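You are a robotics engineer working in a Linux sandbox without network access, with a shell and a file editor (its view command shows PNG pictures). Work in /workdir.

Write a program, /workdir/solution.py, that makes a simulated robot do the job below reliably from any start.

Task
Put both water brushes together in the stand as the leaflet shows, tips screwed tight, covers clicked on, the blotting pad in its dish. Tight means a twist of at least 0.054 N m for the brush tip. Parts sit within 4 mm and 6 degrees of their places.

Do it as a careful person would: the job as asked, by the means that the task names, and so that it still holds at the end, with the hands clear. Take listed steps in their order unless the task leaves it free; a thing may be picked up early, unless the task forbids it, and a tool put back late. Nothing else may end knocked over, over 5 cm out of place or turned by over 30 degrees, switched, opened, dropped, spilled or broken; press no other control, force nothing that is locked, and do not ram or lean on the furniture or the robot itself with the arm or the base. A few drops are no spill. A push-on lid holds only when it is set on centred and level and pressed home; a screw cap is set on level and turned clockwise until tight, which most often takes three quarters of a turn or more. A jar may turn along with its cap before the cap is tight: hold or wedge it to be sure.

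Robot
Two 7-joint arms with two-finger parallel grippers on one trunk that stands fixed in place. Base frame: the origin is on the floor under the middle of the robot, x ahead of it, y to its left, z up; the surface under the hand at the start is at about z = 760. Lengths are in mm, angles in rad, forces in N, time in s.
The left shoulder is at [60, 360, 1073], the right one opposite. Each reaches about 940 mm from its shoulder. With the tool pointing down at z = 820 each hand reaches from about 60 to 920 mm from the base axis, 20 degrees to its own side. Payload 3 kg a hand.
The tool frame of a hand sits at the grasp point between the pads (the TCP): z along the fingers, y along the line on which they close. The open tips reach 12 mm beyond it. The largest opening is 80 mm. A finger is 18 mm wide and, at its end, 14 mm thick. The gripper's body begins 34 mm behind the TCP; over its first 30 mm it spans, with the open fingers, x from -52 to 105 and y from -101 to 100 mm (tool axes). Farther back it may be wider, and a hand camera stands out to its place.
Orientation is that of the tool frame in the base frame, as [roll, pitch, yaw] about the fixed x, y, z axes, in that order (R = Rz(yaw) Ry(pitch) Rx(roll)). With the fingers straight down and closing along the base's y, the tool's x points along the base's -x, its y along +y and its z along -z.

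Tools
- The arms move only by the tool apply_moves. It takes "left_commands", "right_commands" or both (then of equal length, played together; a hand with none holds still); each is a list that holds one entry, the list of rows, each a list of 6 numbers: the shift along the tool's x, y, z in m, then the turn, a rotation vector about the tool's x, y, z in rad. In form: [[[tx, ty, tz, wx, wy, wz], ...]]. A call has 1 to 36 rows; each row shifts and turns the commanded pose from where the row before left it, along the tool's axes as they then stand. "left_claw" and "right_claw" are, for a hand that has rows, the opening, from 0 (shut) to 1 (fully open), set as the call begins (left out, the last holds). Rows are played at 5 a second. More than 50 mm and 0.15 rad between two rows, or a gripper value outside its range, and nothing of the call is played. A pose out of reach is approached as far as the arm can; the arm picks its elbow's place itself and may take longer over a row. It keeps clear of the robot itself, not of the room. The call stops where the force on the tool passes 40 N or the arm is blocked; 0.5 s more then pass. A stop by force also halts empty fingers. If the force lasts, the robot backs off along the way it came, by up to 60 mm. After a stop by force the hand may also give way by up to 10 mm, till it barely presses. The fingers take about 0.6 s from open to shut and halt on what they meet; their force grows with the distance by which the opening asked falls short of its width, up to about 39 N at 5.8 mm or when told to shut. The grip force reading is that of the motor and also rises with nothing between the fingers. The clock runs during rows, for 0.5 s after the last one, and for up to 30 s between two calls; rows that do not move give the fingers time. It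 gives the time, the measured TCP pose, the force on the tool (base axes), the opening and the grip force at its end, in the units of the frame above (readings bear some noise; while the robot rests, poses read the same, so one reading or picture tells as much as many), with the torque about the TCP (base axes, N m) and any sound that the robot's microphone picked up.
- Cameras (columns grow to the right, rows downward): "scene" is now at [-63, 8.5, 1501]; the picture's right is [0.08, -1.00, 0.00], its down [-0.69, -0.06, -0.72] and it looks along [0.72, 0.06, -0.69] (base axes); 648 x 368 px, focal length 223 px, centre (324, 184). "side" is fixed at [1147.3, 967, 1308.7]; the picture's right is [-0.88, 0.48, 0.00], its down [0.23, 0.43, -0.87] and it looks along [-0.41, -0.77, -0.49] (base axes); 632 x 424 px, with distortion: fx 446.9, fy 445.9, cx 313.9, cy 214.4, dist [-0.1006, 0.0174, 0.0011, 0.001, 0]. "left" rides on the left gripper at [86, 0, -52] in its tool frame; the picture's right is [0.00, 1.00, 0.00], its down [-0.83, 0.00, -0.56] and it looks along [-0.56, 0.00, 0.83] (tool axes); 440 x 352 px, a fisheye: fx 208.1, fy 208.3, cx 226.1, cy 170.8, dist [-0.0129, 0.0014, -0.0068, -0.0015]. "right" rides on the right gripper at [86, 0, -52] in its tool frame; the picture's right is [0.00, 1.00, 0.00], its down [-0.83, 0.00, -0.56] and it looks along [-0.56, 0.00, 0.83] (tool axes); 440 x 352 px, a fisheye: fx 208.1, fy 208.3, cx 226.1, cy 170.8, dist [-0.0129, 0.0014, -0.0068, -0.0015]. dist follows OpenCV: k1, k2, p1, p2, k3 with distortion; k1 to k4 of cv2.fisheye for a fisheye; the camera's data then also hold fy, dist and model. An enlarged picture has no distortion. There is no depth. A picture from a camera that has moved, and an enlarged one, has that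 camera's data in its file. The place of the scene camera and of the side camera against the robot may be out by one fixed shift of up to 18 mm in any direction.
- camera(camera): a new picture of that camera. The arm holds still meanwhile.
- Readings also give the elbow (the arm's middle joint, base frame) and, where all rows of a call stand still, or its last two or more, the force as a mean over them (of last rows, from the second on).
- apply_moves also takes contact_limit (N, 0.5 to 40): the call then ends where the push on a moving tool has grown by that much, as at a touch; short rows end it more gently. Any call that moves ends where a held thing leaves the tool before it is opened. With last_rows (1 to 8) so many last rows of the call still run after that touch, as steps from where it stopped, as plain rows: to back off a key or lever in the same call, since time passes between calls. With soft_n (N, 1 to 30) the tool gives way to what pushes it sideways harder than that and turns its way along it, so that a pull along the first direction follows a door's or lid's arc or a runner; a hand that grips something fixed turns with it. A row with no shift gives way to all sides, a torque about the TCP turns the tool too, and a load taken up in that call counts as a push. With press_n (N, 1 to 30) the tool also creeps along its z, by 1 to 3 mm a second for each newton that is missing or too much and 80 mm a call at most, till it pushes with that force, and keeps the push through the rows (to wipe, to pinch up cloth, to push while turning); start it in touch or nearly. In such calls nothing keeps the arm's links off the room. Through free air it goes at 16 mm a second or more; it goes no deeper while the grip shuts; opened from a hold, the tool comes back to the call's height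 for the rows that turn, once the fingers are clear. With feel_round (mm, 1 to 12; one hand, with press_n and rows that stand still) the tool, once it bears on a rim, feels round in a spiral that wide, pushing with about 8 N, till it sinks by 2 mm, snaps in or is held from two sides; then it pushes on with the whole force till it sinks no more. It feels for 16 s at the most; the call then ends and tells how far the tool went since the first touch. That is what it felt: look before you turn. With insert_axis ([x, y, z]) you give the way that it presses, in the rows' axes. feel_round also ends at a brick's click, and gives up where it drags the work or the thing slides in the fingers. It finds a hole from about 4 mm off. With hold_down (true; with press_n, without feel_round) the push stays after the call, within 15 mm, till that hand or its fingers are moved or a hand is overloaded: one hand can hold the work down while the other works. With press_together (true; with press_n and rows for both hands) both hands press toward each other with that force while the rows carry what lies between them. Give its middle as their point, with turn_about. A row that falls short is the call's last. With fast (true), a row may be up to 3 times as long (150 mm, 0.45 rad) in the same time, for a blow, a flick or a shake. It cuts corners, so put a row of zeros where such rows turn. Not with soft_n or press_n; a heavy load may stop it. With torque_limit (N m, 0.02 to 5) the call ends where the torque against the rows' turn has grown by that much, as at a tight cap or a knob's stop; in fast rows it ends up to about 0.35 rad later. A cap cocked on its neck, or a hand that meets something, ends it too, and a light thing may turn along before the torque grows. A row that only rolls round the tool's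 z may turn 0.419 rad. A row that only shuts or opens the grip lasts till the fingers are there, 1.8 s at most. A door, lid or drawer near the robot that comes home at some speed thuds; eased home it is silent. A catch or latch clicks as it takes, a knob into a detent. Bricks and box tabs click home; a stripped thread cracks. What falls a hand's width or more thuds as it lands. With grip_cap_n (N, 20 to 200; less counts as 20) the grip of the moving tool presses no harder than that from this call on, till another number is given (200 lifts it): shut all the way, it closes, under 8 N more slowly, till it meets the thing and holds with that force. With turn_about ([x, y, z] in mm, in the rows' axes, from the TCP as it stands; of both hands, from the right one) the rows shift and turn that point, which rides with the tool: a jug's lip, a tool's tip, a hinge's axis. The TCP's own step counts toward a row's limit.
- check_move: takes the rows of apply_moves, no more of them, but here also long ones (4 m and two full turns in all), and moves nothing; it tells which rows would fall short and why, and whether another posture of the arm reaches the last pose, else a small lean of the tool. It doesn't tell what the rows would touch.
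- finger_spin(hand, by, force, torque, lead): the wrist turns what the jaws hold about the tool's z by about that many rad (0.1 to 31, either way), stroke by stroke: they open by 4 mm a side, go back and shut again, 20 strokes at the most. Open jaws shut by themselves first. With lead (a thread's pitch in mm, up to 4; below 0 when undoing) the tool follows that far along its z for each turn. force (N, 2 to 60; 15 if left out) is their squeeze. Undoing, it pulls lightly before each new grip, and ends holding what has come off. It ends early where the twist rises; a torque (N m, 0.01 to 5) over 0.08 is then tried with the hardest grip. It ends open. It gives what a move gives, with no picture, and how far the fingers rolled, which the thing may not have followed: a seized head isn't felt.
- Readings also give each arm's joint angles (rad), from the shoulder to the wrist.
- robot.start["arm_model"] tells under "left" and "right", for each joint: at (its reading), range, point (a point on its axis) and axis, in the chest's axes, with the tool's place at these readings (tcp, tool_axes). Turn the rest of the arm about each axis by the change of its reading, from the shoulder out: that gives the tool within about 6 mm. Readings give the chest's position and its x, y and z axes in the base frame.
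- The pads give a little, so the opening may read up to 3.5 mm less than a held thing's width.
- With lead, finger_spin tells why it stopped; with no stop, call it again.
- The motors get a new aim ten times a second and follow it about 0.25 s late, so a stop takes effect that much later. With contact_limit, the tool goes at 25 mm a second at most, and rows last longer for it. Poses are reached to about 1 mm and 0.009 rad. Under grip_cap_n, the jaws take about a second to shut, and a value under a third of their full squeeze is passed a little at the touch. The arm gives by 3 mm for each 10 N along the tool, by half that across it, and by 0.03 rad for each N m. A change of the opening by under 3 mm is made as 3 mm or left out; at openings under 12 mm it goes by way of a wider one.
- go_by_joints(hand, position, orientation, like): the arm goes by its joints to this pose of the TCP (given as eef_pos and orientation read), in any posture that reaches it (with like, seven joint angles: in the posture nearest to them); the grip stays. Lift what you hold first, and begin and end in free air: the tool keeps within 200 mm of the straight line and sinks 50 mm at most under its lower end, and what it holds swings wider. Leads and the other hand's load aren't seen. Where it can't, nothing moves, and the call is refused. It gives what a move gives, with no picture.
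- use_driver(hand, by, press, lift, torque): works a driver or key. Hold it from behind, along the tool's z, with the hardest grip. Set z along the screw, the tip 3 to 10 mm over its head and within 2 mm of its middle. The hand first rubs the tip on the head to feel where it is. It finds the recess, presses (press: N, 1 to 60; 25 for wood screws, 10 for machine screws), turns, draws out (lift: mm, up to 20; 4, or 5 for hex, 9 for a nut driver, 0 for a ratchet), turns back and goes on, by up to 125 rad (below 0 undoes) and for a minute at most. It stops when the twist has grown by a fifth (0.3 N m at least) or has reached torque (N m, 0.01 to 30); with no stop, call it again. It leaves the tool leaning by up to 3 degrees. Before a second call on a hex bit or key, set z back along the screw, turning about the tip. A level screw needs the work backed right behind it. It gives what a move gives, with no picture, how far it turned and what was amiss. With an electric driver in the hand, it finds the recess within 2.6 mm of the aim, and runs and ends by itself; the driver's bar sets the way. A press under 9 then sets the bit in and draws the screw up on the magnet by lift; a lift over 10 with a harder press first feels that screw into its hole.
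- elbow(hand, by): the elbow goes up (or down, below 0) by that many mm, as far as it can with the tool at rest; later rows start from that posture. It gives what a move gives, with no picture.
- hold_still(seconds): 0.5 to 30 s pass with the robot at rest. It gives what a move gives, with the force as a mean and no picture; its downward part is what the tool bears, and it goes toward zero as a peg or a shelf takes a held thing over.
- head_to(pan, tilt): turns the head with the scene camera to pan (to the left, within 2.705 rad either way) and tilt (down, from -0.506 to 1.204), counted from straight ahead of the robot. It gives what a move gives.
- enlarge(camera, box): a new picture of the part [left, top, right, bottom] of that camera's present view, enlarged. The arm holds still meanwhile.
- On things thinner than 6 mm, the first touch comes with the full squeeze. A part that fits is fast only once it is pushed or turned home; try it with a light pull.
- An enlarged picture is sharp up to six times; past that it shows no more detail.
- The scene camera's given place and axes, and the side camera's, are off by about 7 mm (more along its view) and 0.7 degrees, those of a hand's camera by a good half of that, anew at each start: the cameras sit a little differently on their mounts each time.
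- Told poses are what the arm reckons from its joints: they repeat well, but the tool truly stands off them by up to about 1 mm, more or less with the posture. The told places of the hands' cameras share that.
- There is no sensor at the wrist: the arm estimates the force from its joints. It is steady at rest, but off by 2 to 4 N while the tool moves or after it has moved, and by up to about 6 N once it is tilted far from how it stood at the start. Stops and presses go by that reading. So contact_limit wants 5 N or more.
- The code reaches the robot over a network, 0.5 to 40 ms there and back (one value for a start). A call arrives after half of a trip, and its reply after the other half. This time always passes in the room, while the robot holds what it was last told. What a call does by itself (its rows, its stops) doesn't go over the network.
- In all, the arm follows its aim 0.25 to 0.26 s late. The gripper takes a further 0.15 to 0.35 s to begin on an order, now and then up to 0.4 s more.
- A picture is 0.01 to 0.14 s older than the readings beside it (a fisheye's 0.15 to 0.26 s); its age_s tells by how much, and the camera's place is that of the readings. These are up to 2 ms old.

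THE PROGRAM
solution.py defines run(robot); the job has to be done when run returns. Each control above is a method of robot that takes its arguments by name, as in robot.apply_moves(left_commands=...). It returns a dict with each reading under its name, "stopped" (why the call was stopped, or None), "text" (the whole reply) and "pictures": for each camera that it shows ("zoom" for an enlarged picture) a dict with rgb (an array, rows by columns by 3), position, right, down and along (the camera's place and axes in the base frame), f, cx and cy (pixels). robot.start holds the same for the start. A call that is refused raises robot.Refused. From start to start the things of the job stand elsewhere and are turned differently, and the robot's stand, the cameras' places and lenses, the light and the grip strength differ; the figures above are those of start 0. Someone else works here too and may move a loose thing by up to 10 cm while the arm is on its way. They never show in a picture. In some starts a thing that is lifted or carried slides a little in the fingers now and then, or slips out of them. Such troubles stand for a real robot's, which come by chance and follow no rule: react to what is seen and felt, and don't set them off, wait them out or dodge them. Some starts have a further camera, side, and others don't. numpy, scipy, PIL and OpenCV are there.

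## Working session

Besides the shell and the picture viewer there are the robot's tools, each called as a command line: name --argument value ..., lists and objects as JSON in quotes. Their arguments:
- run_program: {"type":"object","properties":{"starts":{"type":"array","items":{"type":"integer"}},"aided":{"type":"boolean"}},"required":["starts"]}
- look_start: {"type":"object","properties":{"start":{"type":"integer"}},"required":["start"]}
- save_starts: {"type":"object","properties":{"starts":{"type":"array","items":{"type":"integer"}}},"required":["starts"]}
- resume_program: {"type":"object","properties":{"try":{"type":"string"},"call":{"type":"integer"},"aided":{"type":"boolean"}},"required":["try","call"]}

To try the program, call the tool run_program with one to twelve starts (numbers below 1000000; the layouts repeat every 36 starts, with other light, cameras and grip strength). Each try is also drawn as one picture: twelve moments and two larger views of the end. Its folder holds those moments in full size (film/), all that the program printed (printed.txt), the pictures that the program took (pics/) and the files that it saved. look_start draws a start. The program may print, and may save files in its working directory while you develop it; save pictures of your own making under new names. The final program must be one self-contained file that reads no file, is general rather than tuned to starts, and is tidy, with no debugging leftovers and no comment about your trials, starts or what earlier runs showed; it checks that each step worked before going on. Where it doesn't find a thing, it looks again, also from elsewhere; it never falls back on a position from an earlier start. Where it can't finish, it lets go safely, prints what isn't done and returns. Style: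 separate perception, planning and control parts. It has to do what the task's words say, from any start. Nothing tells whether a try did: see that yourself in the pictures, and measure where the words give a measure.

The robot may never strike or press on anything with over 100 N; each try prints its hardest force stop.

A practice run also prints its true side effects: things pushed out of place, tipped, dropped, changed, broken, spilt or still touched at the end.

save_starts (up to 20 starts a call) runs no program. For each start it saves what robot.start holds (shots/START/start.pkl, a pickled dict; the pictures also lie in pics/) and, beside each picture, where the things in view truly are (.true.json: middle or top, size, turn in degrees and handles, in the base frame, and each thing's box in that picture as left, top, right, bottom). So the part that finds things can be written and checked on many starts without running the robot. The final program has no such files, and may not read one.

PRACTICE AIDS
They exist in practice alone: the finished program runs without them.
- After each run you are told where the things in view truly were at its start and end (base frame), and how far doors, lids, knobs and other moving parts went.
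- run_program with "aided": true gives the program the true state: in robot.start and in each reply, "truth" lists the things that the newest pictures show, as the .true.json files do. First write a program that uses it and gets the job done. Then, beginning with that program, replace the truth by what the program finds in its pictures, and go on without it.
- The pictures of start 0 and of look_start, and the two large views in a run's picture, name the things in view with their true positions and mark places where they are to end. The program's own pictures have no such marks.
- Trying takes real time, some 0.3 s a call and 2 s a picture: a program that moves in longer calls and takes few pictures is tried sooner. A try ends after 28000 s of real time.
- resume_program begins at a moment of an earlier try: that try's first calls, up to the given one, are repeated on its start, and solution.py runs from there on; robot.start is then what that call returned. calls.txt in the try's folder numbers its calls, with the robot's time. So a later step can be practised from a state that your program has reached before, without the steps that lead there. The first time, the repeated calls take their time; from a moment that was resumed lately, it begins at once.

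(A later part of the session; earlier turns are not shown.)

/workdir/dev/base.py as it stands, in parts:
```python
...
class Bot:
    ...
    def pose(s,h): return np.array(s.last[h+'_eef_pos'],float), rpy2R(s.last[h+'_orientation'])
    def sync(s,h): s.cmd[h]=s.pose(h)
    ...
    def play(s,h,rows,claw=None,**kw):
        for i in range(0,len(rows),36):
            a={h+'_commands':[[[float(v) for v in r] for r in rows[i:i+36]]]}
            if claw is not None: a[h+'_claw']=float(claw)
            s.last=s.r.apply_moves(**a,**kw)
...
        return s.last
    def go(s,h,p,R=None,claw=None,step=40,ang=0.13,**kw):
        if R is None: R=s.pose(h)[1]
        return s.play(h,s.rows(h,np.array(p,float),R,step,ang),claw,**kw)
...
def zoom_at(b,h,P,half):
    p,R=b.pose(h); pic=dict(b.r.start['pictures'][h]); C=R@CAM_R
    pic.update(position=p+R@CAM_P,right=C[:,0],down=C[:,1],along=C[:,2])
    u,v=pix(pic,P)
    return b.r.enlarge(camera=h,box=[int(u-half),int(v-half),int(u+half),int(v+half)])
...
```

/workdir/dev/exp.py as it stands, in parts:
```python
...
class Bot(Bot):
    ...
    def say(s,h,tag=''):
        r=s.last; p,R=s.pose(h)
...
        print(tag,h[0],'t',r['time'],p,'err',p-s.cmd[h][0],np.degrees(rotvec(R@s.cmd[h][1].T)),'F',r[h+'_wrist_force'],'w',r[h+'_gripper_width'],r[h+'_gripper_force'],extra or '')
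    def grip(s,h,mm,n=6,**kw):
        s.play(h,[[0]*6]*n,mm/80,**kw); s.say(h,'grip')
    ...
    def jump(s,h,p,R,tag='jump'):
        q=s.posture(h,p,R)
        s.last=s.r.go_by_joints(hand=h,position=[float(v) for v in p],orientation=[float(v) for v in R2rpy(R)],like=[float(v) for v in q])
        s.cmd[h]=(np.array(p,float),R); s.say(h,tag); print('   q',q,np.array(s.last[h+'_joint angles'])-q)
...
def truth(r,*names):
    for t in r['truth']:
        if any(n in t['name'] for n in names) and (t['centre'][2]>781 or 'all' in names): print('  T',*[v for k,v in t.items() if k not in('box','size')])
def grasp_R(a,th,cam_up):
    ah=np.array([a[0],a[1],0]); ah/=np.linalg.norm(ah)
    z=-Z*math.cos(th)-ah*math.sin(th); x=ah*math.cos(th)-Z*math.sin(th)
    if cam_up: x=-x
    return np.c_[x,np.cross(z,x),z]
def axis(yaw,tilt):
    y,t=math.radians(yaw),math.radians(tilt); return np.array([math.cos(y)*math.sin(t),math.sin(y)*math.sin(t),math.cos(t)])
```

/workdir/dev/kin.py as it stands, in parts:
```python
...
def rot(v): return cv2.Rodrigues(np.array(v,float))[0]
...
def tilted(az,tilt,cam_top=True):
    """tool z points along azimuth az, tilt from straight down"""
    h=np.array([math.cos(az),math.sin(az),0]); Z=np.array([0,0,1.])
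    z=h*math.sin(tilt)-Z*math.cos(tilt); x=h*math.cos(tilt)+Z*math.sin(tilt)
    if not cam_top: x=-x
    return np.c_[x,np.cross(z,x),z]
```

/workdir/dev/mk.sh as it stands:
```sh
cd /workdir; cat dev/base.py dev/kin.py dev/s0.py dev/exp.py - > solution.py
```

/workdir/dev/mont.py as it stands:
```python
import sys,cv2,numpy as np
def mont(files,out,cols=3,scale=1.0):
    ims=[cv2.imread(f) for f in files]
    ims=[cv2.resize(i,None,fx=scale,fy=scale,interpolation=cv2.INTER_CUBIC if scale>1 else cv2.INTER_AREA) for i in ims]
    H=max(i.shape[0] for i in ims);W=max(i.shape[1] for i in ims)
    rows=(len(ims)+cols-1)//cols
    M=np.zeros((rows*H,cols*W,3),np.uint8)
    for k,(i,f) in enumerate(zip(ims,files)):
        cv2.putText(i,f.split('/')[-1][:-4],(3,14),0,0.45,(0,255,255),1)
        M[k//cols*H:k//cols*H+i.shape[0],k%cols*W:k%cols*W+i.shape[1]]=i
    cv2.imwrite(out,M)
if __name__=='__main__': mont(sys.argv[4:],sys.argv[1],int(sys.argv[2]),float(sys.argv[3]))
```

```bash
cd /workdir; cat runs/015_start0/printed.txt | sed 's/err.*F/F/'
```

```text
spin 0.07 r t 210.6 [728.1  30.1 885.4] F [0.6, -0.3, 0.4] w 24.6 0.0 ['fingers rolled: 0.035', 'strokes: 2', 'stopped: the twist at the wrist rose to the torque asked for']
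  T brush barrel [730.0, 30.0, 821.0] 84.0 0 [774.0, 869.0]
  T brush tip [730.0, 30.0, 889.0] -177.0 0 [860.0, 917.0]
  T brush stand [730.0, 27.0, 783.0] -90.0 0 [766.0, 800.0]
spin 0.08 r t 222.7 [728.5  30.6 885.4] F [-0.6, 1.1, 0.2] w 24.6 0.0 ['fingers rolled: 0.035', 'strokes: 2', 'stopped: the twist at the wrist rose to the torque asked for']
  T brush barrel [730.0, 30.0, 821.0] 84.0 0 [774.0, 869.0]
  T brush tip [730.0, 30.0, 889.0] -177.0 0 [860.0, 917.0]
  T brush stand [730.0, 27.0, 783.0] -90.0 0 [766.0, 800.0]
spin 0.1 r t 234.9 [728.4  30.6 885.5] F [-2.3, 0.6, -0.1] w 24.9 0.1 ['fingers rolled: 0.035', 'strokes: 2', 'stopped: the twist at the wrist rose to the torque asked for']
  T brush barrel [730.0, 30.0, 821.0] 84.0 0 [774.0, 869.0]
  T brush tip [730.0, 30.0, 889.0] -177.0 0 [860.0, 917.0]
  T brush stand [730.0, 27.0, 783.0] -90.0 0 [766.0, 800.0]
spin 0.13 r t 253.6 [728.4  30.7 885.7] F [-0.1, 0.5, -0.5] w 24.9 0.0 ['fingers rolled: 0.157', 'strokes: 2', 'stopped: the twist at the wrist rose to the torque asked for']
  T brush barrel [730.0, 30.0, 821.0] 87.0 0 [774.0, 869.0]
  T brush tip [730.0, 30.0, 889.0] -175.0 0 [860.0, 917.0]
  T brush stand [730.0, 27.0, 783.0] -90.0 0 [766.0, 800.0]
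spin 0.17 r t 268.8 [728.6  30.6 885.8] F [2.7, 0.9, 1.3] w 24.4 0.0 ['fingers rolled: 0.593', 'strokes: 2', 'stopped: the twist at the wrist rose to the torque asked for']
  T brush barrel [729.0, 30.0, 821.0] 88.0 0 [774.0, 869.0]
  T brush tip [729.0, 30.0, 889.0] -174.0 0 [860.0, 917.0]
  T brush stand [730.0, 27.0, 783.0] -90.0 0 [766.0, 800.0]
spin 0.22 r t 291.6 [729.3  30.1 886. ] F [-2.4, 1.1, 1.5] w 23.8 0.0 ['fingers rolled: 2.007', 'strokes: 2']
  T brush barrel [730.0, 30.0, 821.0] 86.0 0 [774.0, 869.0]
  T brush tip [730.0, 30.0, 889.0] -176.0 0 [860.0, 917.0]
  T brush stand [730.0, 27.0, 783.0] -90.0 0 [766.0, 800.0]
spin 0.3 r t 314.5 [729.6  29.9 886.3] F [0.6, 0.0, 0.7] w 24.6 0.1 ['fingers rolled: 2.007', 'strokes: 2']
  T brush barrel [730.0, 30.0, 821.0] 86.0 0 [774.0, 869.0]
  T brush tip [730.0, 30.0, 889.0] -176.0 0 [860.0, 917.0]
  T brush stand [730.0, 27.0, 783.0] -90.0 0 [766.0, 800.0]
spin 0.45 r t 335.8 [729.   29.9 886.7] F [-0.6, -0.8, 0.3] w 24.6 0.0 ['fingers rolled: 2.007', 'strokes: 2']
  T brush barrel [730.0, 30.0, 821.0] 88.0 0 [774.0, 869.0]
  T brush tip [730.0, 30.0, 889.0] -174.0 0 [860.0, 917.0]
  T brush stand [730.0, 27.0, 783.0] -90.0 0 [766.0, 800.0]
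```

```bash
cd /workdir; tail -15 runs/015_start0/calls.txt | head -5; bash dev/mk.sh <<'E'
def run(robot):
    b=Bot(robot)
    H=np.array([730.2,29.95,800.3]); N=H+[0,0,68.7]
    p,R=b.pose('right'); b.grip('right',0,grip_cap_n=20)
    b.go('right',p,rot([0,0,math.radians(6)])@R)
    b.grip('right',28,grip_cap_n=200)
    truth(zoom_at(b,'left',N+[0,0,5],50),'barrel','tip','stand')
    b.go('right',p+[0,0,70])
    a=axis(127,90); c=np.array([620,-64,773.4]); base=c-24*a
    R=grasp_R(a,math.radians(30),True); tcp=c+a*5; tcp[2]=782.3
    b.jump('right',tcp+[0,0,110],R)
    b.go('right',tcp+[0,0,30],R,claw=28/80)
    b.go('right',tcp,R,step=5,contact_limit=8)
    zoom_at(b,'right',tcp,70)
    b.grip('right',0)
    b.go('right',tcp+[0,0,160],R)
    truth(zoom_at(b,'right',tcp+[0,0,160],70),'cover')
    R2=tilted(math.radians(40),math.radians(60),False); off=R2@R.T@(base-tcp); print('off',off,R2@R.T@a)
    T=H+[0,0,117]
    b.jump('right',T+[-40,-50,20]-off,R2)
    b.go('right',T+[0,0,6]-off,R2)
    truth(zoom_at(b,'right',T+[0,0,15],80),'cover','tip')
    zoom_at(b,'left',T+[0,0,15],100)
    b.go('right',T+[0,0,-42]-off,R2,step=2,contact_limit=7)
    truth(zoom_at(b,'left',T+[0,0,-20],100),'cover','tip')
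E
```

```text
64 210.6 s enlarge
65 222.7 s finger_spin
66 222.8 s enlarge
67 234.9 s finger_spin
68 234.9 s enlarge
```

resume_program --try "015_start0" --call 65 --aided true

```text
start 0: the program ran to its end; ended at 252 s after 18 calls; force stops 0; side effects: wb orange cover is still touched; picture: runs/016_start0/film.png
truly, at the start (base frame, mm): blotting pad middle [789.0, 183.0, 777.0], turned 61.0 degrees; brush barrel middle [740.0, 180.0, 780.0], turned -180.0 degrees; brush barrel middle [740.0, -120.0, 780.0], turned 0.0 degrees; brush tip middle [646.0, -179.0, 771.0], turned -100.0 degrees; brush cover middle [746.0, 266.0, 770.0], turned 135.0 degrees; brush tip middle [794.0, -154.0, 770.0], turned 19.0 degrees; brush cover middle [620.0, -64.0, 773.0], turned 37.0 degrees; brush stand middle [730.0, 27.0, 783.0], turned -90.0 degrees; project board middle [700.0, 30.0, 770.0], turned -90.0 degrees; blank white card middle [867.0, -166.0, 765.0], its own corners [[825.0, -222.0, 765.0], [907.0, -223.0, 765.0], [909.0, -110.0, 765.0], [827.0, -109.0, 765.0]], 100% lying open; sponge middle [880.0, -325.0, 776.0]; water brush middle [864.0, 81.0, 772.0], turned 146.0 degrees; water brush leaflet middle [668.0, 528.0, 893.0], turned -89.0 degrees; terry cloth middle [994.0, -68.0, 772.0], its own corners [[1006.0, 27.0, 768.0], [979.0, -119.0, 768.0], [981.0, -202.0, 772.0], [955.0, 9.0, 781.0]], 52% lying open; ink mixing dish middle [1005.0, -285.0, 773.0], turned -90.0 degrees; brush head middle [920.0, 122.0, 772.0], turned 150.0 degrees
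truly, at the end (base frame, mm): blotting pad middle [731.0, -24.0, 785.0], turned 0.0 degrees; brush barrel middle [740.0, 180.0, 780.0], turned -180.0 degrees; brush barrel middle [730.0, 31.0, 821.0], turned 90.0 degrees; brush tip middle [646.0, -179.0, 771.0], turned -106.0 degrees; brush cover middle [746.0, 267.0, 770.0], turned 135.0 degrees; brush tip middle [731.0, 31.0, 888.0], turned -172.0 degrees; brush cover middle [731.0, 31.0, 902.0], turned -125.0 degrees; brush stand middle [730.0, 27.0, 783.0], turned -90.0 degrees; project board middle [700.0, 30.0, 770.0], turned -90.0 degrees; water brush middle [864.0, 81.0, 772.0], turned 146.0 degrees; pen cap middle [896.0, 200.0, 771.0], turned -103.0 degrees; brush head middle [920.0, 122.0, 772.0], turned 150.0 degrees; pen cap middle [886.0, 246.0, 771.0], turned -105.0 degrees; pen cap middle [903.0, 254.0, 771.0], turned 72.0 degrees; melon brush pen middle [949.0, 186.0, 770.0], turned -103.0 degrees; harbour brush pen middle [938.0, 230.0, 770.0], turned -105.0 degrees
grip r t 225.1 [728.6  30.6 885.1] err [0. 0. 0.] [ 0.09 -0.07  0.  ] F [-0.6, 1.0, 0.3] w 14.5 19.1 
 r t 226.2 [728.4  30.9 885.1] err [-0.2  0.3  0. ] [ 0.1  -0.06 -0.21] F [0.5, 0.0, 1.0] w 14.5 19.2 
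grip r t 228.4 [728.4  30.9 885.1] err [-0.2  0.3  0. ] [ 0.1  -0.06 -0.21] F [0.5, 0.0, 0.9] w 27.5 0.1 
  T brush barrel [730.0, 30.0, 821.0] 90.0 0 [774.0, 869.0]
  T brush tip [730.0, 30.0, 889.0] -172.0 0 [860.0, 917.0]
  T brush stand [730.0, 27.0, 783.0] -90.0 0 [766.0, 800.0]
 r t 229.8 [728.4  30.5 955.7] err [-0.2 -0.1  0.6] [ 0.44 -0.16 -0.21] F [-1.7, 0.0, 1.8] w 27.5 0.0 
jump r t 233.6 [617.2 -59.4 892.7] err [0.21 0.61 0.4 ] [-0.2  -0.25 -0.07] F [-2.2, 3.0, -1.1] w 27.5 0.1 
   q [ 0.63  0.49 -0.04  1.89 -0.69  0.86 -1.13] [ 0.  0. -0. -0. -0.  0.  0.]
 r t 234.9 [617.  -60.4 811.9] err [ 0.01 -0.39 -0.4 ] [-0.13  0.13 -0.1 ] F [-1.3, 2.5, -0.2] w 27.5 0.1 
 r t 236.7 [616.8 -60.1 782.8] err [-0.19 -0.09  0.5 ] [-0.13  0.13 -0.1 ] F [-0.4, 0.8, 2.2] w 27.5 0.2 
grip r t 238.8 [616.8 -60.1 783. ] err [-0.19 -0.09  0.7 ] [-0.13  0.13 -0.1 ] F [0.6, 0.8, 2.6] w 14.1 38.8 
 r t 240.6 [616.7 -60.1 942.1] err [-0.29 -0.09 -0.2 ] [-0.03  0.    0.1 ] F [-0.2, 1.1, 0.5] w 14.1 38.8 
  T brush cover [620.0, -64.0, 933.0] 36.0 90 [923.0, 942.0]
off [  6.82   5.72 -29.  ] [0. 0. 1.]
jump r t 245.7 [683.5 -25.9 966.5] err [ 0.12 -0.13  0.2 ] [-0.    0.16  0.26] F [1.7, 1.5, 0.8] w 14.1 39.3 
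   q [ 0.63  0.45 -0.11  1.84  2.42  0.26 -2.48] [ 0.03 -0.   -0.03  0.   -0.02  0.01  0.03]
 r t 247.0 [723.3  24.1 952.3] err [-0.08 -0.13  0.  ] [-0.01 -0.06 -0.11] F [1.2, 2.6, 3.4] w 14.1 39.0 
  T brush tip [730.0, 30.0, 889.0] -172.0 0 [860.0, 917.0]
  T brush cover [730.0, 30.0, 946.0] -125.0 0 [922.0, 970.0]
 r t 252.4 [723.8  25.  907.4] err [0.42 0.77 3.1 ] [ 0.11 -0.2  -0.11] F [0.0, 0.8, 8.4] w 14.1 39.1 
  T brush tip [731.0, 31.0, 888.0] -172.0 1 [860.0, 917.0]
  T brush cover [731.0, 31.0, 902.0] -125.0 0 [878.0, 926.0]
```

```bash
cd /workdir; cat runs/016_start0/printed.txt | head -12;  python3 dev/mont.py pics/c.png 3 1 runs/016_start0/pics/*zoom.png
```

```text
grip r t 225.1 [728.6  30.6 885.1] err [0. 0. 0.] [ 0.09 -0.07  0.  ] F [-0.6, 1.0, 0.3] w 14.5 19.1 
 r t 226.2 [728.4  30.9 885.1] err [-0.2  0.3  0. ] [ 0.1  -0.06 -0.21] F [0.5, 0.0, 1.0] w 14.5 19.2 
grip r t 228.4 [728.4  30.9 885.1] err [-0.2  0.3  0. ] [ 0.1  -0.06 -0.21] F [0.5, 0.0, 0.9] w 27.5 0.1 
  T brush barrel [730.0, 30.0, 821.0] 90.0 0 [774.0, 869.0]
  T brush tip [730.0, 30.0, 889.0] -172.0 0 [860.0, 917.0]
  T brush stand [730.0, 27.0, 783.0] -90.0 0 [766.0, 800.0]
 r t 229.8 [728.4  30.5 955.7] err [-0.2 -0.1  0.6] [ 0.44 -0.16 -0.21] F [-1.7, 0.0, 1.8] w 27.5 0.0 
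jump r t 233.6 [617.2 -59.4 892.7] err [0.21 0.61 0.4 ] [-0.2  -0.25 -0.07] F [-2.2, 3.0, -1.1] w 27.5 0.1 
   q [ 0.63  0.49 -0.04  1.89 -0.69  0.86 -1.13] [ 0.  0. -0. -0. -0.  0.  0.]
 r t 234.9 [617.  -60.4 811.9] err [ 0.01 -0.39 -0.4 ] [-0.13  0.13 -0.1 ] F [-1.3, 2.5, -0.2] w 27.5 0.1 
 r t 236.7 [616.8 -60.1 782.8] err [-0.19 -0.09  0.5 ] [-0.13  0.13 -0.1 ] F [-0.4, 0.8, 2.2] w 27.5 0.2 
grip r t 238.8 [616.8 -60.1 783. ] err [-0.19 -0.09  0.7 ] [-0.13  0.13 -0.1 ] F [0.6, 0.8, 2.6] w 14.1 38.8 
```

View /workdir/pics/c.png

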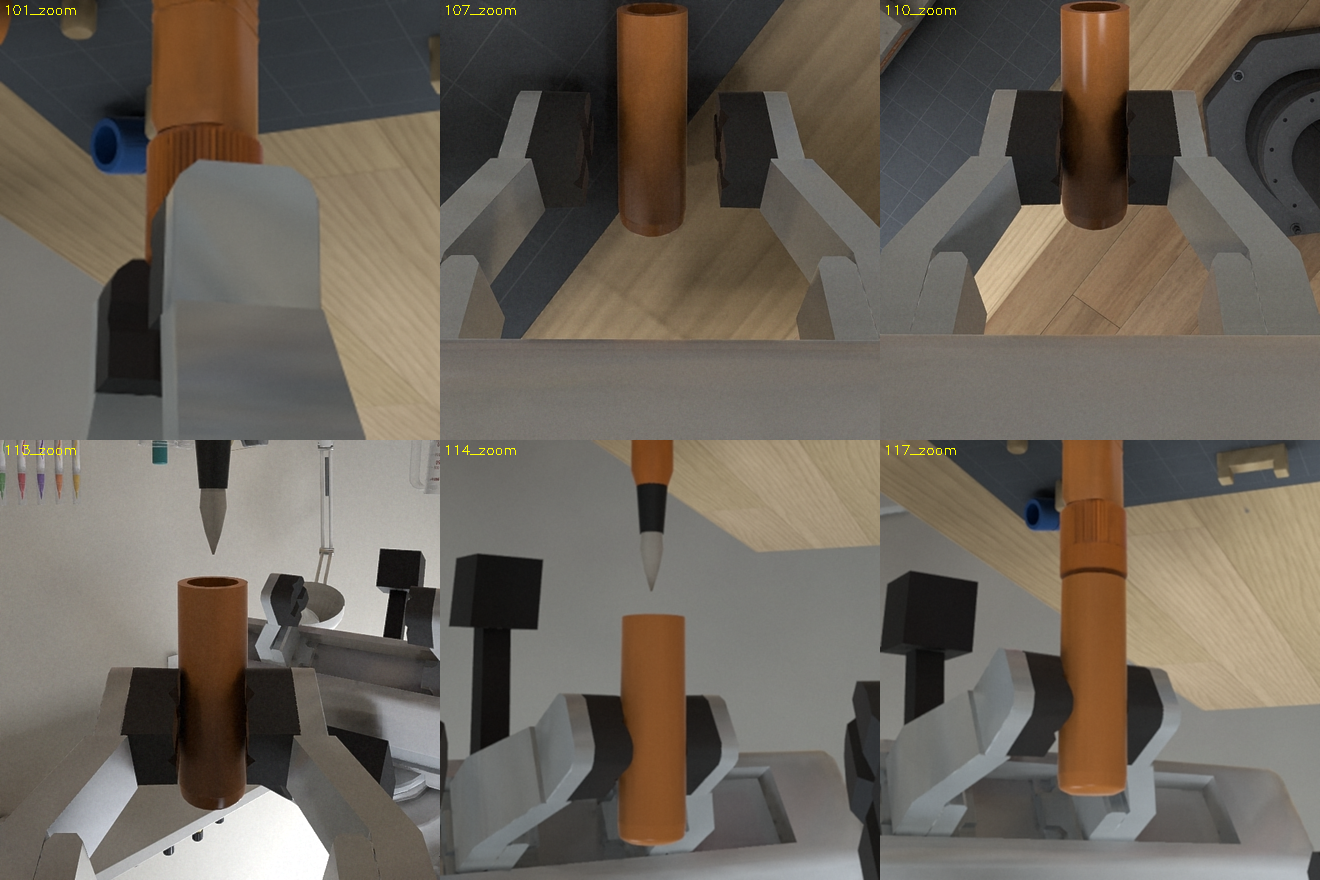

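```bash
cd /workdir; tail -2 runs/016_start0/calls.txt; bash dev/mk.sh <<'E'
def run(robot):
    b=Bot(robot)
    H=np.array([730.2,29.95,800.3]); T=H+[0,0,117]
    print([ (k,v) for k,v in robot.start.items() if k in('sound','sounds','heard')], list(robot.start))
    p,R=b.pose('right'); ax=[float(v) for v in R.T@-Z]
    b.go('right',p+[0,0,8],R,step=2)
    truth(zoom_at(b,'left',T+[0,0,-40],40),'cover','tip','barrel')
    b.go('right',p,R,step=2)
    for f in (12,18,26):
        b.play('right',[[0]*6]*8,press_n=f,insert_axis=ax); b.sync('right'); b.say('right',f'press {f}')
        truth(zoom_at(b,'left',T+[0,0,-40],40),'cover','tip','barrel')
    b.go('right',p+[0,0,8],R,step=2)
    truth(zoom_at(b,'left',T+[0,0,-40],40),'cover','tip','barrel')
E
```

```text
82 252.4 s apply_moves
83 252.5 s enlarge
```

resume_program --try "016_start0" --call 82 --aided true

```text
start 0: the program ran to its end; ended at 264 s after 11 calls; force stops 0; side effects: wb orange cover is still touched; picture: runs/017_start0/film.png
truly, at the start (base frame, mm): blotting pad middle [789.0, 183.0, 777.0], turned 61.0 degrees; brush barrel middle [740.0, 180.0, 780.0], turned -180.0 degrees; brush barrel middle [740.0, -120.0, 780.0], turned 0.0 degrees; brush tip middle [646.0, -179.0, 771.0], turned -100.0 degrees; brush cover middle [746.0, 266.0, 770.0], turned 135.0 degrees; brush tip middle [794.0, -154.0, 770.0], turned 19.0 degrees; brush cover middle [620.0, -64.0, 773.0], turned 37.0 degrees; brush stand middle [730.0, 27.0, 783.0], turned -90.0 degrees; project board middle [700.0, 30.0, 770.0], turned -90.0 degrees; blank white card middle [867.0, -166.0, 765.0], its own corners [[825.0, -222.0, 765.0], [907.0, -223.0, 765.0], [909.0, -110.0, 765.0],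 [827.0, -109.0, 765.0]], 100% lying open; sponge middle [880.0, -325.0, 776.0]; water brush middle [864.0, 81.0, 772.0], turned 146.0 degrees; water brush leaflet middle [668.0, 528.0, 893.0], turned -89.0 degrees; terry cloth middle [994.0, -68.0, 772.0], its own corners [[1006.0, 27.0, 768.0], [979.0, -119.0, 768.0], [981.0, -202.0, 772.0], [955.0, 9.0, 781.0]], 52% lying open; ink mixing dish middle [1005.0, -285.0, 773.0], turned -90.0 degrees; brush head middle [920.0, 122.0, 772.0], turned 150.0 degrees
truly, at the end (base frame, mm): blotting pad middle [731.0, -24.0, 785.0], turned 0.0 degrees; brush barrel middle [740.0, 180.0, 780.0], turned -180.0 degrees; brush barrel middle [731.0, 31.0, 821.0], turned 90.0 degrees; brush tip middle [646.0, -179.0, 771.0], turned -107.0 degrees; brush cover middle [746.0, 267.0, 770.0], turned 135.0 degrees; brush tip middle [731.0, 31.0, 888.0], turned -171.0 degrees; brush cover middle [731.0, 31.0, 901.0], turned -124.0 degrees; brush stand middle [730.0, 27.0, 783.0], turned -90.0 degrees; project board middle [700.0, 30.0, 770.0], turned -90.0 degrees; water brush middle [864.0, 81.0, 772.0], turned 146.0 degrees; pen cap middle [896.0, 200.0, 771.0], turned -103.0 degrees; brush head middle [920.0, 122.0, 772.0], turned 150.0 degrees; pen cap middle [886.0, 246.0, 771.0], turned -105.0 degrees; pen cap middle [903.0, 254.0, 771.0], turned 72.0 degrees; melon brush pen middle [949.0, 186.0, 770.0], turned -103.0 degrees; harbour brush pen middle [938.0, 230.0, 770.0], turned -105.0 degrees
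[] ['stopped', 'text', 'time', 'left_eef_pos', 'left_orientation', 'left_wrist_force', 'left_torque', 'left_gripper_width', 'left_gripper_force', 'left_joint angles', 'left_elbow', 'right_eef_pos', 'right_orientation', 'right_wrist_force', 'right_torque', 'right_gripper_width', 'right_gripper_force', 'right_joint angles', 'right_elbow', "right joints allow a turn about the tool's z of", 'chest position', 'chest axes', 'head pan, tilt', 'truth', 'pictures', 'arm_model']
 r t 254.2 [723.5  24.4 912.2] err [-0.4 -0.7 -3.1] [-0.15  0.18  0.  ] F [1.1, 1.2, 2.4] w 14.1 39.1 
  T brush barrel [730.0, 30.0, 822.0] 90.0 0 [774.0, 869.0]
  T brush tip [731.0, 31.0, 889.0] -172.0 0 [860.0, 917.0]
  T brush cover [731.0, 31.0, 907.0] -124.0 0 [883.0, 931.0]
 r t 256.0 [723.6  24.9 907.5] err [-0.3 -0.2  0.2] [-0.04  0.04  0.11] F [0.5, 2.4, 8.1] w 14.1 38.8 
press 12 r t 258.1 [724.5  25.1 907.1] err [0. 0. 0.] [0. 0. 0.] F [-0.6, 1.5, 11.5] w 14.1 38.8 
  T brush barrel [731.0, 31.0, 821.0] 90.0 1 [774.0, 869.0]
  T brush tip [732.0, 31.0, 888.0] -172.0 1 [860.0, 917.0]
  T brush cover [731.0, 31.0, 902.0] -124.0 1 [878.0, 926.0]
press 18 r t 260.3 [724.   24.9 905.8] err [0. 0. 0.] [0. 0. 0.] F [-2.6, -0.3, 18.0] w 14.1 39.0 ['heard: snap']
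  T brush barrel [731.0, 31.0, 821.0] 90.0 1 [773.0, 869.0]
  T brush tip [731.0, 31.0, 888.0] -172.0 1 [859.0, 917.0]
  T brush cover [731.0, 31.0, 901.0] -124.0 0 [877.0, 925.0]
press 26 r t 262.4 [724.2  25.1 905.6] err [0. 0. 0.] [0. 0. 0.] F [-0.1, 0.9, 26.9] w 14.1 39.1 
  T brush barrel [731.0, 31.0, 821.0] 90.0 1 [773.0, 869.0]
  T brush tip [731.0, 32.0, 888.0] -172.0 1 [859.0, 917.0]
  T brush cover [731.0, 31.0, 900.0] -124.0 0 [876.0, 925.0]
 r t 264.4 [724.4  24.8 906.1] err [ 0.5 -0.3 -9.2] [-0.05  0.33  0.25] F [0.8, 0.9, 11.1] w 14.1 38.9 
  T brush barrel [731.0, 31.0, 821.0] 90.0 1 [774.0, 869.0]
  T brush tip [731.0, 31.0, 888.0] -171.0 1 [860.0, 917.0]
  T brush cover [731.0, 31.0, 901.0] -124.0 1 [877.0, 925.0]
```

```bash
cd /workdir; cat runs/017_start0/printed.txt | head -12;  python3 dev/mont.py pics/c.png 5 .7 runs/017_start0/pics/*zoom.png
```

```text
[] ['stopped', 'text', 'time', 'left_eef_pos', 'left_orientation', 'left_wrist_force', 'left_torque', 'left_gripper_width', 'left_gripper_force', 'left_joint angles', 'left_elbow', 'right_eef_pos', 'right_orientation', 'right_wrist_force', 'right_torque', 'right_gripper_width', 'right_gripper_force', 'right_joint angles', 'right_elbow', "right joints allow a turn about the tool's z of", 'chest position', 'chest axes', 'head pan, tilt', 'truth', 'pictures', 'arm_model']
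 r t 254.2 [723.5  24.4 912.2] err [-0.4 -0.7 -3.1] [-0.15  0.18  0.  ] F [1.1, 1.2, 2.4] w 14.1 39.1 
  T brush barrel [730.0, 30.0, 822.0] 90.0 0 [774.0, 869.0]
  T brush tip [731.0, 31.0, 889.0] -172.0 0 [860.0, 917.0]
  T brush cover [731.0, 31.0, 907.0] -124.0 0 [883.0, 931.0]
 r t 256.0 [723.6  24.9 907.5] err [-0.3 -0.2  0.2] [-0.04  0.04  0.11] F [0.5, 2.4, 8.1] w 14.1 38.8 
press 12 r t 258.1 [724.5  25.1 907.1] err [0. 0. 0.] [0. 0. 0.] F [-0.6, 1.5, 11.5] w 14.1 38.8 
  T brush barrel [731.0, 31.0, 821.0] 90.0 1 [774.0, 869.0]
  T brush tip [732.0, 31.0, 888.0] -172.0 1 [860.0, 917.0]
  T brush cover [731.0, 31.0, 902.0] -124.0 1 [878.0, 926.0]
press 18 r t 260.3 [724.   24.9 905.8] err [0. 0. 0.] [0. 0. 0.] F [-2.6, -0.3, 18.0] w 14.1 39.0 ['heard: snap']
  T brush barrel [731.0, 31.0, 821.0] 90.0 1 [773.0, 869.0]
```

View /workdir/pics/c.png

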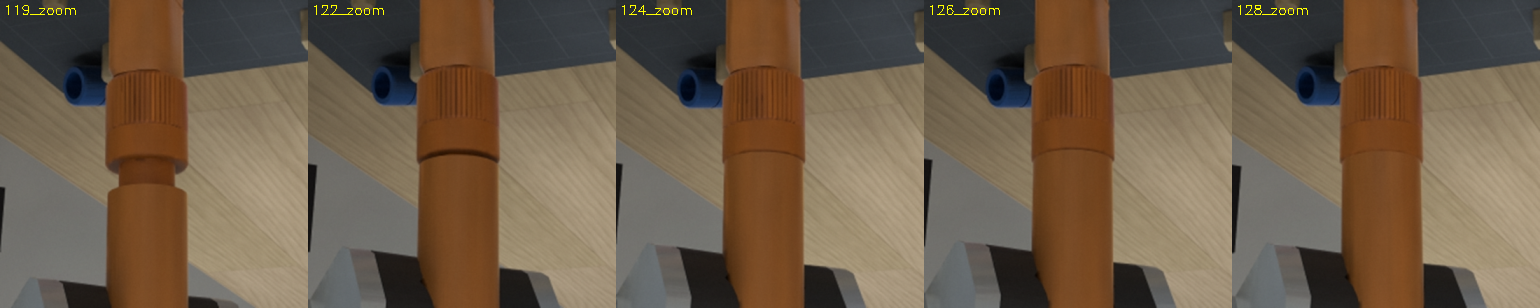

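```bash
cd /workdir; ls; ls dev; cat dev/base.py; cat dev/kin.py; cat dev/exp.py; cat dev/mk.sh; cat dev/util.py; cat dev/mont.py
```

```text
dev
pics
runs
shots
solution.py
start0
summ.py
base.py
exp.py
kin.py
mk.sh
mont.py
s0.py
t1.py
t2.py
util.py
import numpy as np, cv2, math
from scipy.spatial.transform import Rotation as Rot

def rpy2R(o): return Rot.from_euler('xyz', o).as_matrix()
def R2rpy(R): return Rot.from_matrix(R).as_euler('xyz')
def down(yaw):
    """fingers down; tool x along the horizontal direction yaw"""
    x=np.array([math.cos(yaw),math.sin(yaw),0]); z=np.array([0,0,-1.]); return np.c_[x,np.cross(z,x),z]

class Bot:
    def __init__(s, robot):
        s.r=robot; s.last=robot.start
        s.cmd={}
        for h in ('left','right'): s.sync(h)
    def pose(s,h): return np.array(s.last[h+'_eef_pos'],float), rpy2R(s.last[h+'_orientation'])
    def sync(s,h): s.cmd[h]=s.pose(h)
    def rows(s,h,p,R,step=40,ang=0.13,n=None):
        p0,R0=s.pose(h)
        rv=Rot.from_matrix(R0.T@R).as_rotvec()
        n=n or max(1,int(math.ceil(max(np.linalg.norm(p-p0)/step,np.linalg.norm(rv)/ang))))
        out=[];Rc=R0
        for i in range(n):
            out.append(list(Rc.T@(p-p0)/n/1000)+list(rv/n)); Rc=Rc@Rot.from_rotvec(rv/n).as_matrix()
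        return out
    def play(s,h,rows,claw=None,**kw):
        for i in range(0,len(rows),36):
            a={h+'_commands':[[[float(v) for v in r] for r in rows[i:i+36]]]}
            if claw is not None: a[h+'_claw']=float(claw)
            s.last=s.r.apply_moves(**a,**kw)
            if s.last['stopped']: print('STOP',s.last['stopped'][:70]); break
        return s.last
    def go(s,h,p,R=None,claw=None,step=40,ang=0.13,**kw):
        if R is None: R=s.pose(h)[1]
        return s.play(h,s.rows(h,np.array(p,float),R,step,ang),claw,**kw)
CAM_R=np.c_[[0,1,0],[-0.826,0,-0.5637],[-0.5637,0,0.826]]; CAM_P=np.array([86,0,-52.])
def look_pose(cam,target,right=None):
    cam=np.array(cam,float); al=np.array(target,float)-cam; al/=np.linalg.norm(al)
    if right is None: right=np.cross([0,0,1.],al)
    right=np.array(right,float); right-=al*(right@al); right/=np.linalg.norm(right)
    R=Rot.from_matrix(np.c_[right,np.cross(al,right),al]@CAM_R.T).as_matrix()
    return cam-R@CAM_P,R
def pix(pic,P):
    d=np.array(P,float)-pic['position']; x,y,z=d@pic['right'],d@pic['down'],d@pic['along']
    if pic.get('model')=='fisheye':
        r=math.hypot(x,y); t=math.atan2(r,z); k=pic['dist']; t=t*(1+k[0]*t**2+k[1]*t**4+k[2]*t**6+k[3]*t**8)
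        return pic['cx']+pic['f']*t*x/max(r,1e-9),pic['cy']+pic['fy']*t*y/max(r,1e-9)
    return pic['cx']+pic['f']*x/z,pic['cy']+pic['f']*y/z
def zoom_at(b,h,P,half):
    p,R=b.pose(h); pic=dict(b.r.start['pictures'][h]); C=R@CAM_R
    pic.update(position=p+R@CAM_P,right=C[:,0],down=C[:,1],along=C[:,2])
    u,v=pix(pic,P)
    return b.r.enlarge(camera=h,box=[int(u-half),int(v-half),int(u+half),int(v+half)])
def view(b,h,T,az,el,dist,size):
    """camera at elevation el, standing on the side az of T"""
    T=np.array(T,float); az=math.radians(az); el=math.radians(el)
    cam=T+dist*np.array([math.cos(az)*math.cos(el),math.sin(az)*math.cos(el),math.sin(el)])
    p,R=look_pose(cam,T,right=[math.sin(az),-math.cos(az),0])
    r=b.go(h,p,R); b.play(h,[[0]*6]*2)
    print(h,T,np.round(np.array(b.pose(h)[0])-p,1),b.last[h+'_joint angles'])
    return zoom_at(b,h,T,max(18,208*math.atan(size/2/dist)))
def skew(v): return np.array([[0,-v[2],v[1]],[v[2],0,-v[0]],[-v[1],v[0],0.]])
def rotvec(R):
    return cv2.Rodrigues(np.ascontiguousarray(R))[0].ravel()
def rot(v): return cv2.Rodrigues(np.array(v,float))[0]
class Kin:
    def __init__(s,start,h):
        m=start['arm_model'][h]; c=np.array(start['chest position'],float)
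        s.q0=np.array(m['at']); s.lim=np.array(m['range']); s.pt=np.array(m['point'])+c
        s.ax=np.array(m['axis']); s.ax/=np.linalg.norm(s.ax,axis=1)[:,None]
        s.tcp=np.array(m['tcp'])+c; s.R=Rot.from_matrix(np.array(m['tool_axes']).T).as_matrix()
        s.K=[skew(a) for a in s.ax]; s.K2=[k@k for k in s.K]
    def fk(s,q):
        R=np.eye(3); t=np.zeros(3); P=np.empty((7,3)); A=np.empty((7,3))
        for i in range(7):
            P[i]=R@s.pt[i]+t; A[i]=R@s.ax[i]; d=q[i]-s.q0[i]
            R=R@(np.eye(3)+math.sin(d)*s.K[i]+(1-math.cos(d))*s.K2[i]); t=P[i]-R@s.pt[i]
        return R@s.tcp+t,R@s.R,P,A
    def ik(s,p,R,q,margin=0.1,it=60):
        lo,hi=s.lim[:,0]+margin,s.lim[:,1]-margin; q=np.clip(q,lo,hi)
        for k in range(it):
            pp,RR,P,A=s.fk(q)
            e=np.r_[(p-pp)/300,rotvec(R@RR.T)]
            if np.linalg.norm(e)<1e-3: return q
            J=np.r_[np.cross(A,pp-P).T/300,A.T]
            for _ in range(2):
                dq=J.T@np.linalg.solve(J@J.T+(1e-4+0.02*e@e)*np.eye(6),e)
                bad=((q<=lo)&(dq<0))|((q>=hi)&(dq>0))
                if not bad.any(): break
                J[:,bad]=0
            q=np.clip(q+dq*min(1,0.5/np.abs(dq).max()),lo,hi)
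        return None
def tilted(az,tilt,cam_top=True):
    """tool z points along azimuth az, tilt from straight down"""
    h=np.array([math.cos(az),math.sin(az),0]); Z=np.array([0,0,1.])
    z=h*math.sin(tilt)-Z*math.cos(tilt); x=h*math.cos(tilt)+Z*math.sin(tilt)
    if not cam_top: x=-x
    return np.c_[x,np.cross(z,x),z]
np.set_printoptions(precision=2,suppress=True,linewidth=200)
Z=np.array([0,0,1.])
class Bot(Bot):
    def __init__(s,robot):
        super().__init__(robot)
        s.K={h:Kin(START0,h) for h in('left','right')}
    def rows(s,h,p,R,step=40,ang=0.13,n=None):
        p0,R0=s.cmd[h]
        rv=rotvec(R0.T@R)
        n=n or max(1,int(math.ceil(max(np.linalg.norm(p-p0)/step,np.linalg.norm(rv)/ang))))
        out=[];Rc=R0
        for i in range(n):
            out.append(list(Rc.T@(p-p0)/n/1000)+list(rv/n)); Rc=Rc@rot(rv/n)
        return out
    def go(s,h,p,R=None,claw=None,step=40,ang=0.13,tag='',**kw):
        if R is None: R=s.cmd[h][1]
        p=np.array(p,float)
        r=s.play(h,s.rows(h,p,R,step,ang)+([] if kw else [[0]*6]*2),claw,**kw)
        s.cmd[h]=(p,R); s.say(h,tag)
        if r['stopped'] or 'press_n' in kw or 'soft_n' in kw: s.sync(h)
        return r
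    def say(s,h,tag=''):
        r=s.last; p,R=s.pose(h)
        extra=[l for l in r['text'].split('\n') if not l.startswith(('stopped in','left_','right_','time','chest','head','left joints','right joints'))]
        print(tag,h[0],'t',r['time'],p,'err',p-s.cmd[h][0],np.degrees(rotvec(R@s.cmd[h][1].T)),'F',r[h+'_wrist_force'],'w',r[h+'_gripper_width'],r[h+'_gripper_force'],extra or '')
    def grip(s,h,mm,n=6,**kw):
        s.play(h,[[0]*6]*n,mm/80,**kw); s.say(h,'grip')
    def posture(s,h,p,R):
        K=s.K[h]; rng=np.random.default_rng(0); q0=np.array(s.last[h+'_joint angles']); best=None
        for k in range(30):
            q=K.ik(np.array(p,float),R,q0+rng.normal(0,.04*k,7))
            if q is None: continue
            c=np.abs(q-q0)@[1,1,1,1,.5,.5,.3]-6*min(.5,np.minimum(q-K.lim[:,0],K.lim[:,1]-q).min())
            if best is None or c<best[0]: best=(c,q)
        return best[1]
    def jump(s,h,p,R,tag='jump'):
        q=s.posture(h,p,R)
        s.last=s.r.go_by_joints(hand=h,position=[float(v) for v in p],orientation=[float(v) for v in R2rpy(R)],like=[float(v) for v in q])
        s.cmd[h]=(np.array(p,float),R); s.say(h,tag); print('   q',q,np.array(s.last[h+'_joint angles'])-q)
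def observe(b,h,T,az,el,dist,size):
    T=np.array(T,float); az=math.radians(az); el=math.radians(el)
    cam=T+dist*np.array([math.cos(az)*math.cos(el),math.sin(az)*math.cos(el),math.sin(el)])
    p,R=look_pose(cam,T,right=[math.sin(az),-math.cos(az),0])
    b.jump(h,p,R,'obs')
def zoom_at(b,h,P,size):
    p,R=b.pose(h); pic=dict(START0['lens'][h]); C=R@CAM_R
    pic.update(position=p+R@CAM_P,right=C[:,0],down=C[:,1],along=C[:,2])
    u,v=pix(pic,P); half=max(18,208*math.atan(size/2/np.linalg.norm(P-pic['position'])))
    return b.r.enlarge(camera=h,box=[max(0,int(u-half)),max(0,int(v-half)),min(440,int(u+half)),min(352,int(v+half))])
def truth(r,*names):
    for t in r['truth']:
        if any(n in t['name'] for n in names) and (t['centre'][2]>781 or 'all' in names): print('  T',*[v for k,v in t.items() if k not in('box','size')])
def grasp_R(a,th,cam_up):
    ah=np.array([a[0],a[1],0]); ah/=np.linalg.norm(ah)
    z=-Z*math.cos(th)-ah*math.sin(th); x=ah*math.cos(th)-Z*math.sin(th)
    if cam_up: x=-x
    return np.c_[x,np.cross(z,x),z]
def axis(yaw,tilt):
    y,t=math.radians(yaw),math.radians(tilt); return np.array([math.cos(y)*math.sin(t),math.sin(y)*math.sin(t),math.cos(t)])
cd /workdir; cat dev/base.py dev/kin.py dev/s0.py dev/exp.py - > solution.py
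import json,glob,cv2,numpy as np
def load(f):
    d=json.load(open(f[:-4]+'.json')); d={k:(np.array(v,float) if isinstance(v,list) else v) for k,v in d.items()}
    d['rgb']=cv2.imread(f)[:,:,::-1].copy(); return d
import sys,cv2,numpy as np
def mont(files,out,cols=3,scale=1.0):
    ims=[cv2.imread(f) for f in files]
    ims=[cv2.resize(i,None,fx=scale,fy=scale,interpolation=cv2.INTER_CUBIC if scale>1 else cv2.INTER_AREA) for i in ims]
    H=max(i.shape[0] for i in ims);W=max(i.shape[1] for i in ims)
    rows=(len(ims)+cols-1)//cols
    M=np.zeros((rows*H,cols*W,3),np.uint8)
    for k,(i,f) in enumerate(zip(ims,files)):
        cv2.putText(i,f.split('/')[-1][:-4],(3,14),0,0.45,(0,255,255),1)
        M[k//cols*H:k//cols*H+i.shape[0],k%cols*W:k%cols*W+i.shape[1]]=i
    cv2.imwrite(out,M)
if __name__=='__main__': mont(sys.argv[4:],sys.argv[1],int(sys.argv[2]),float(sys.argv[3]))
```

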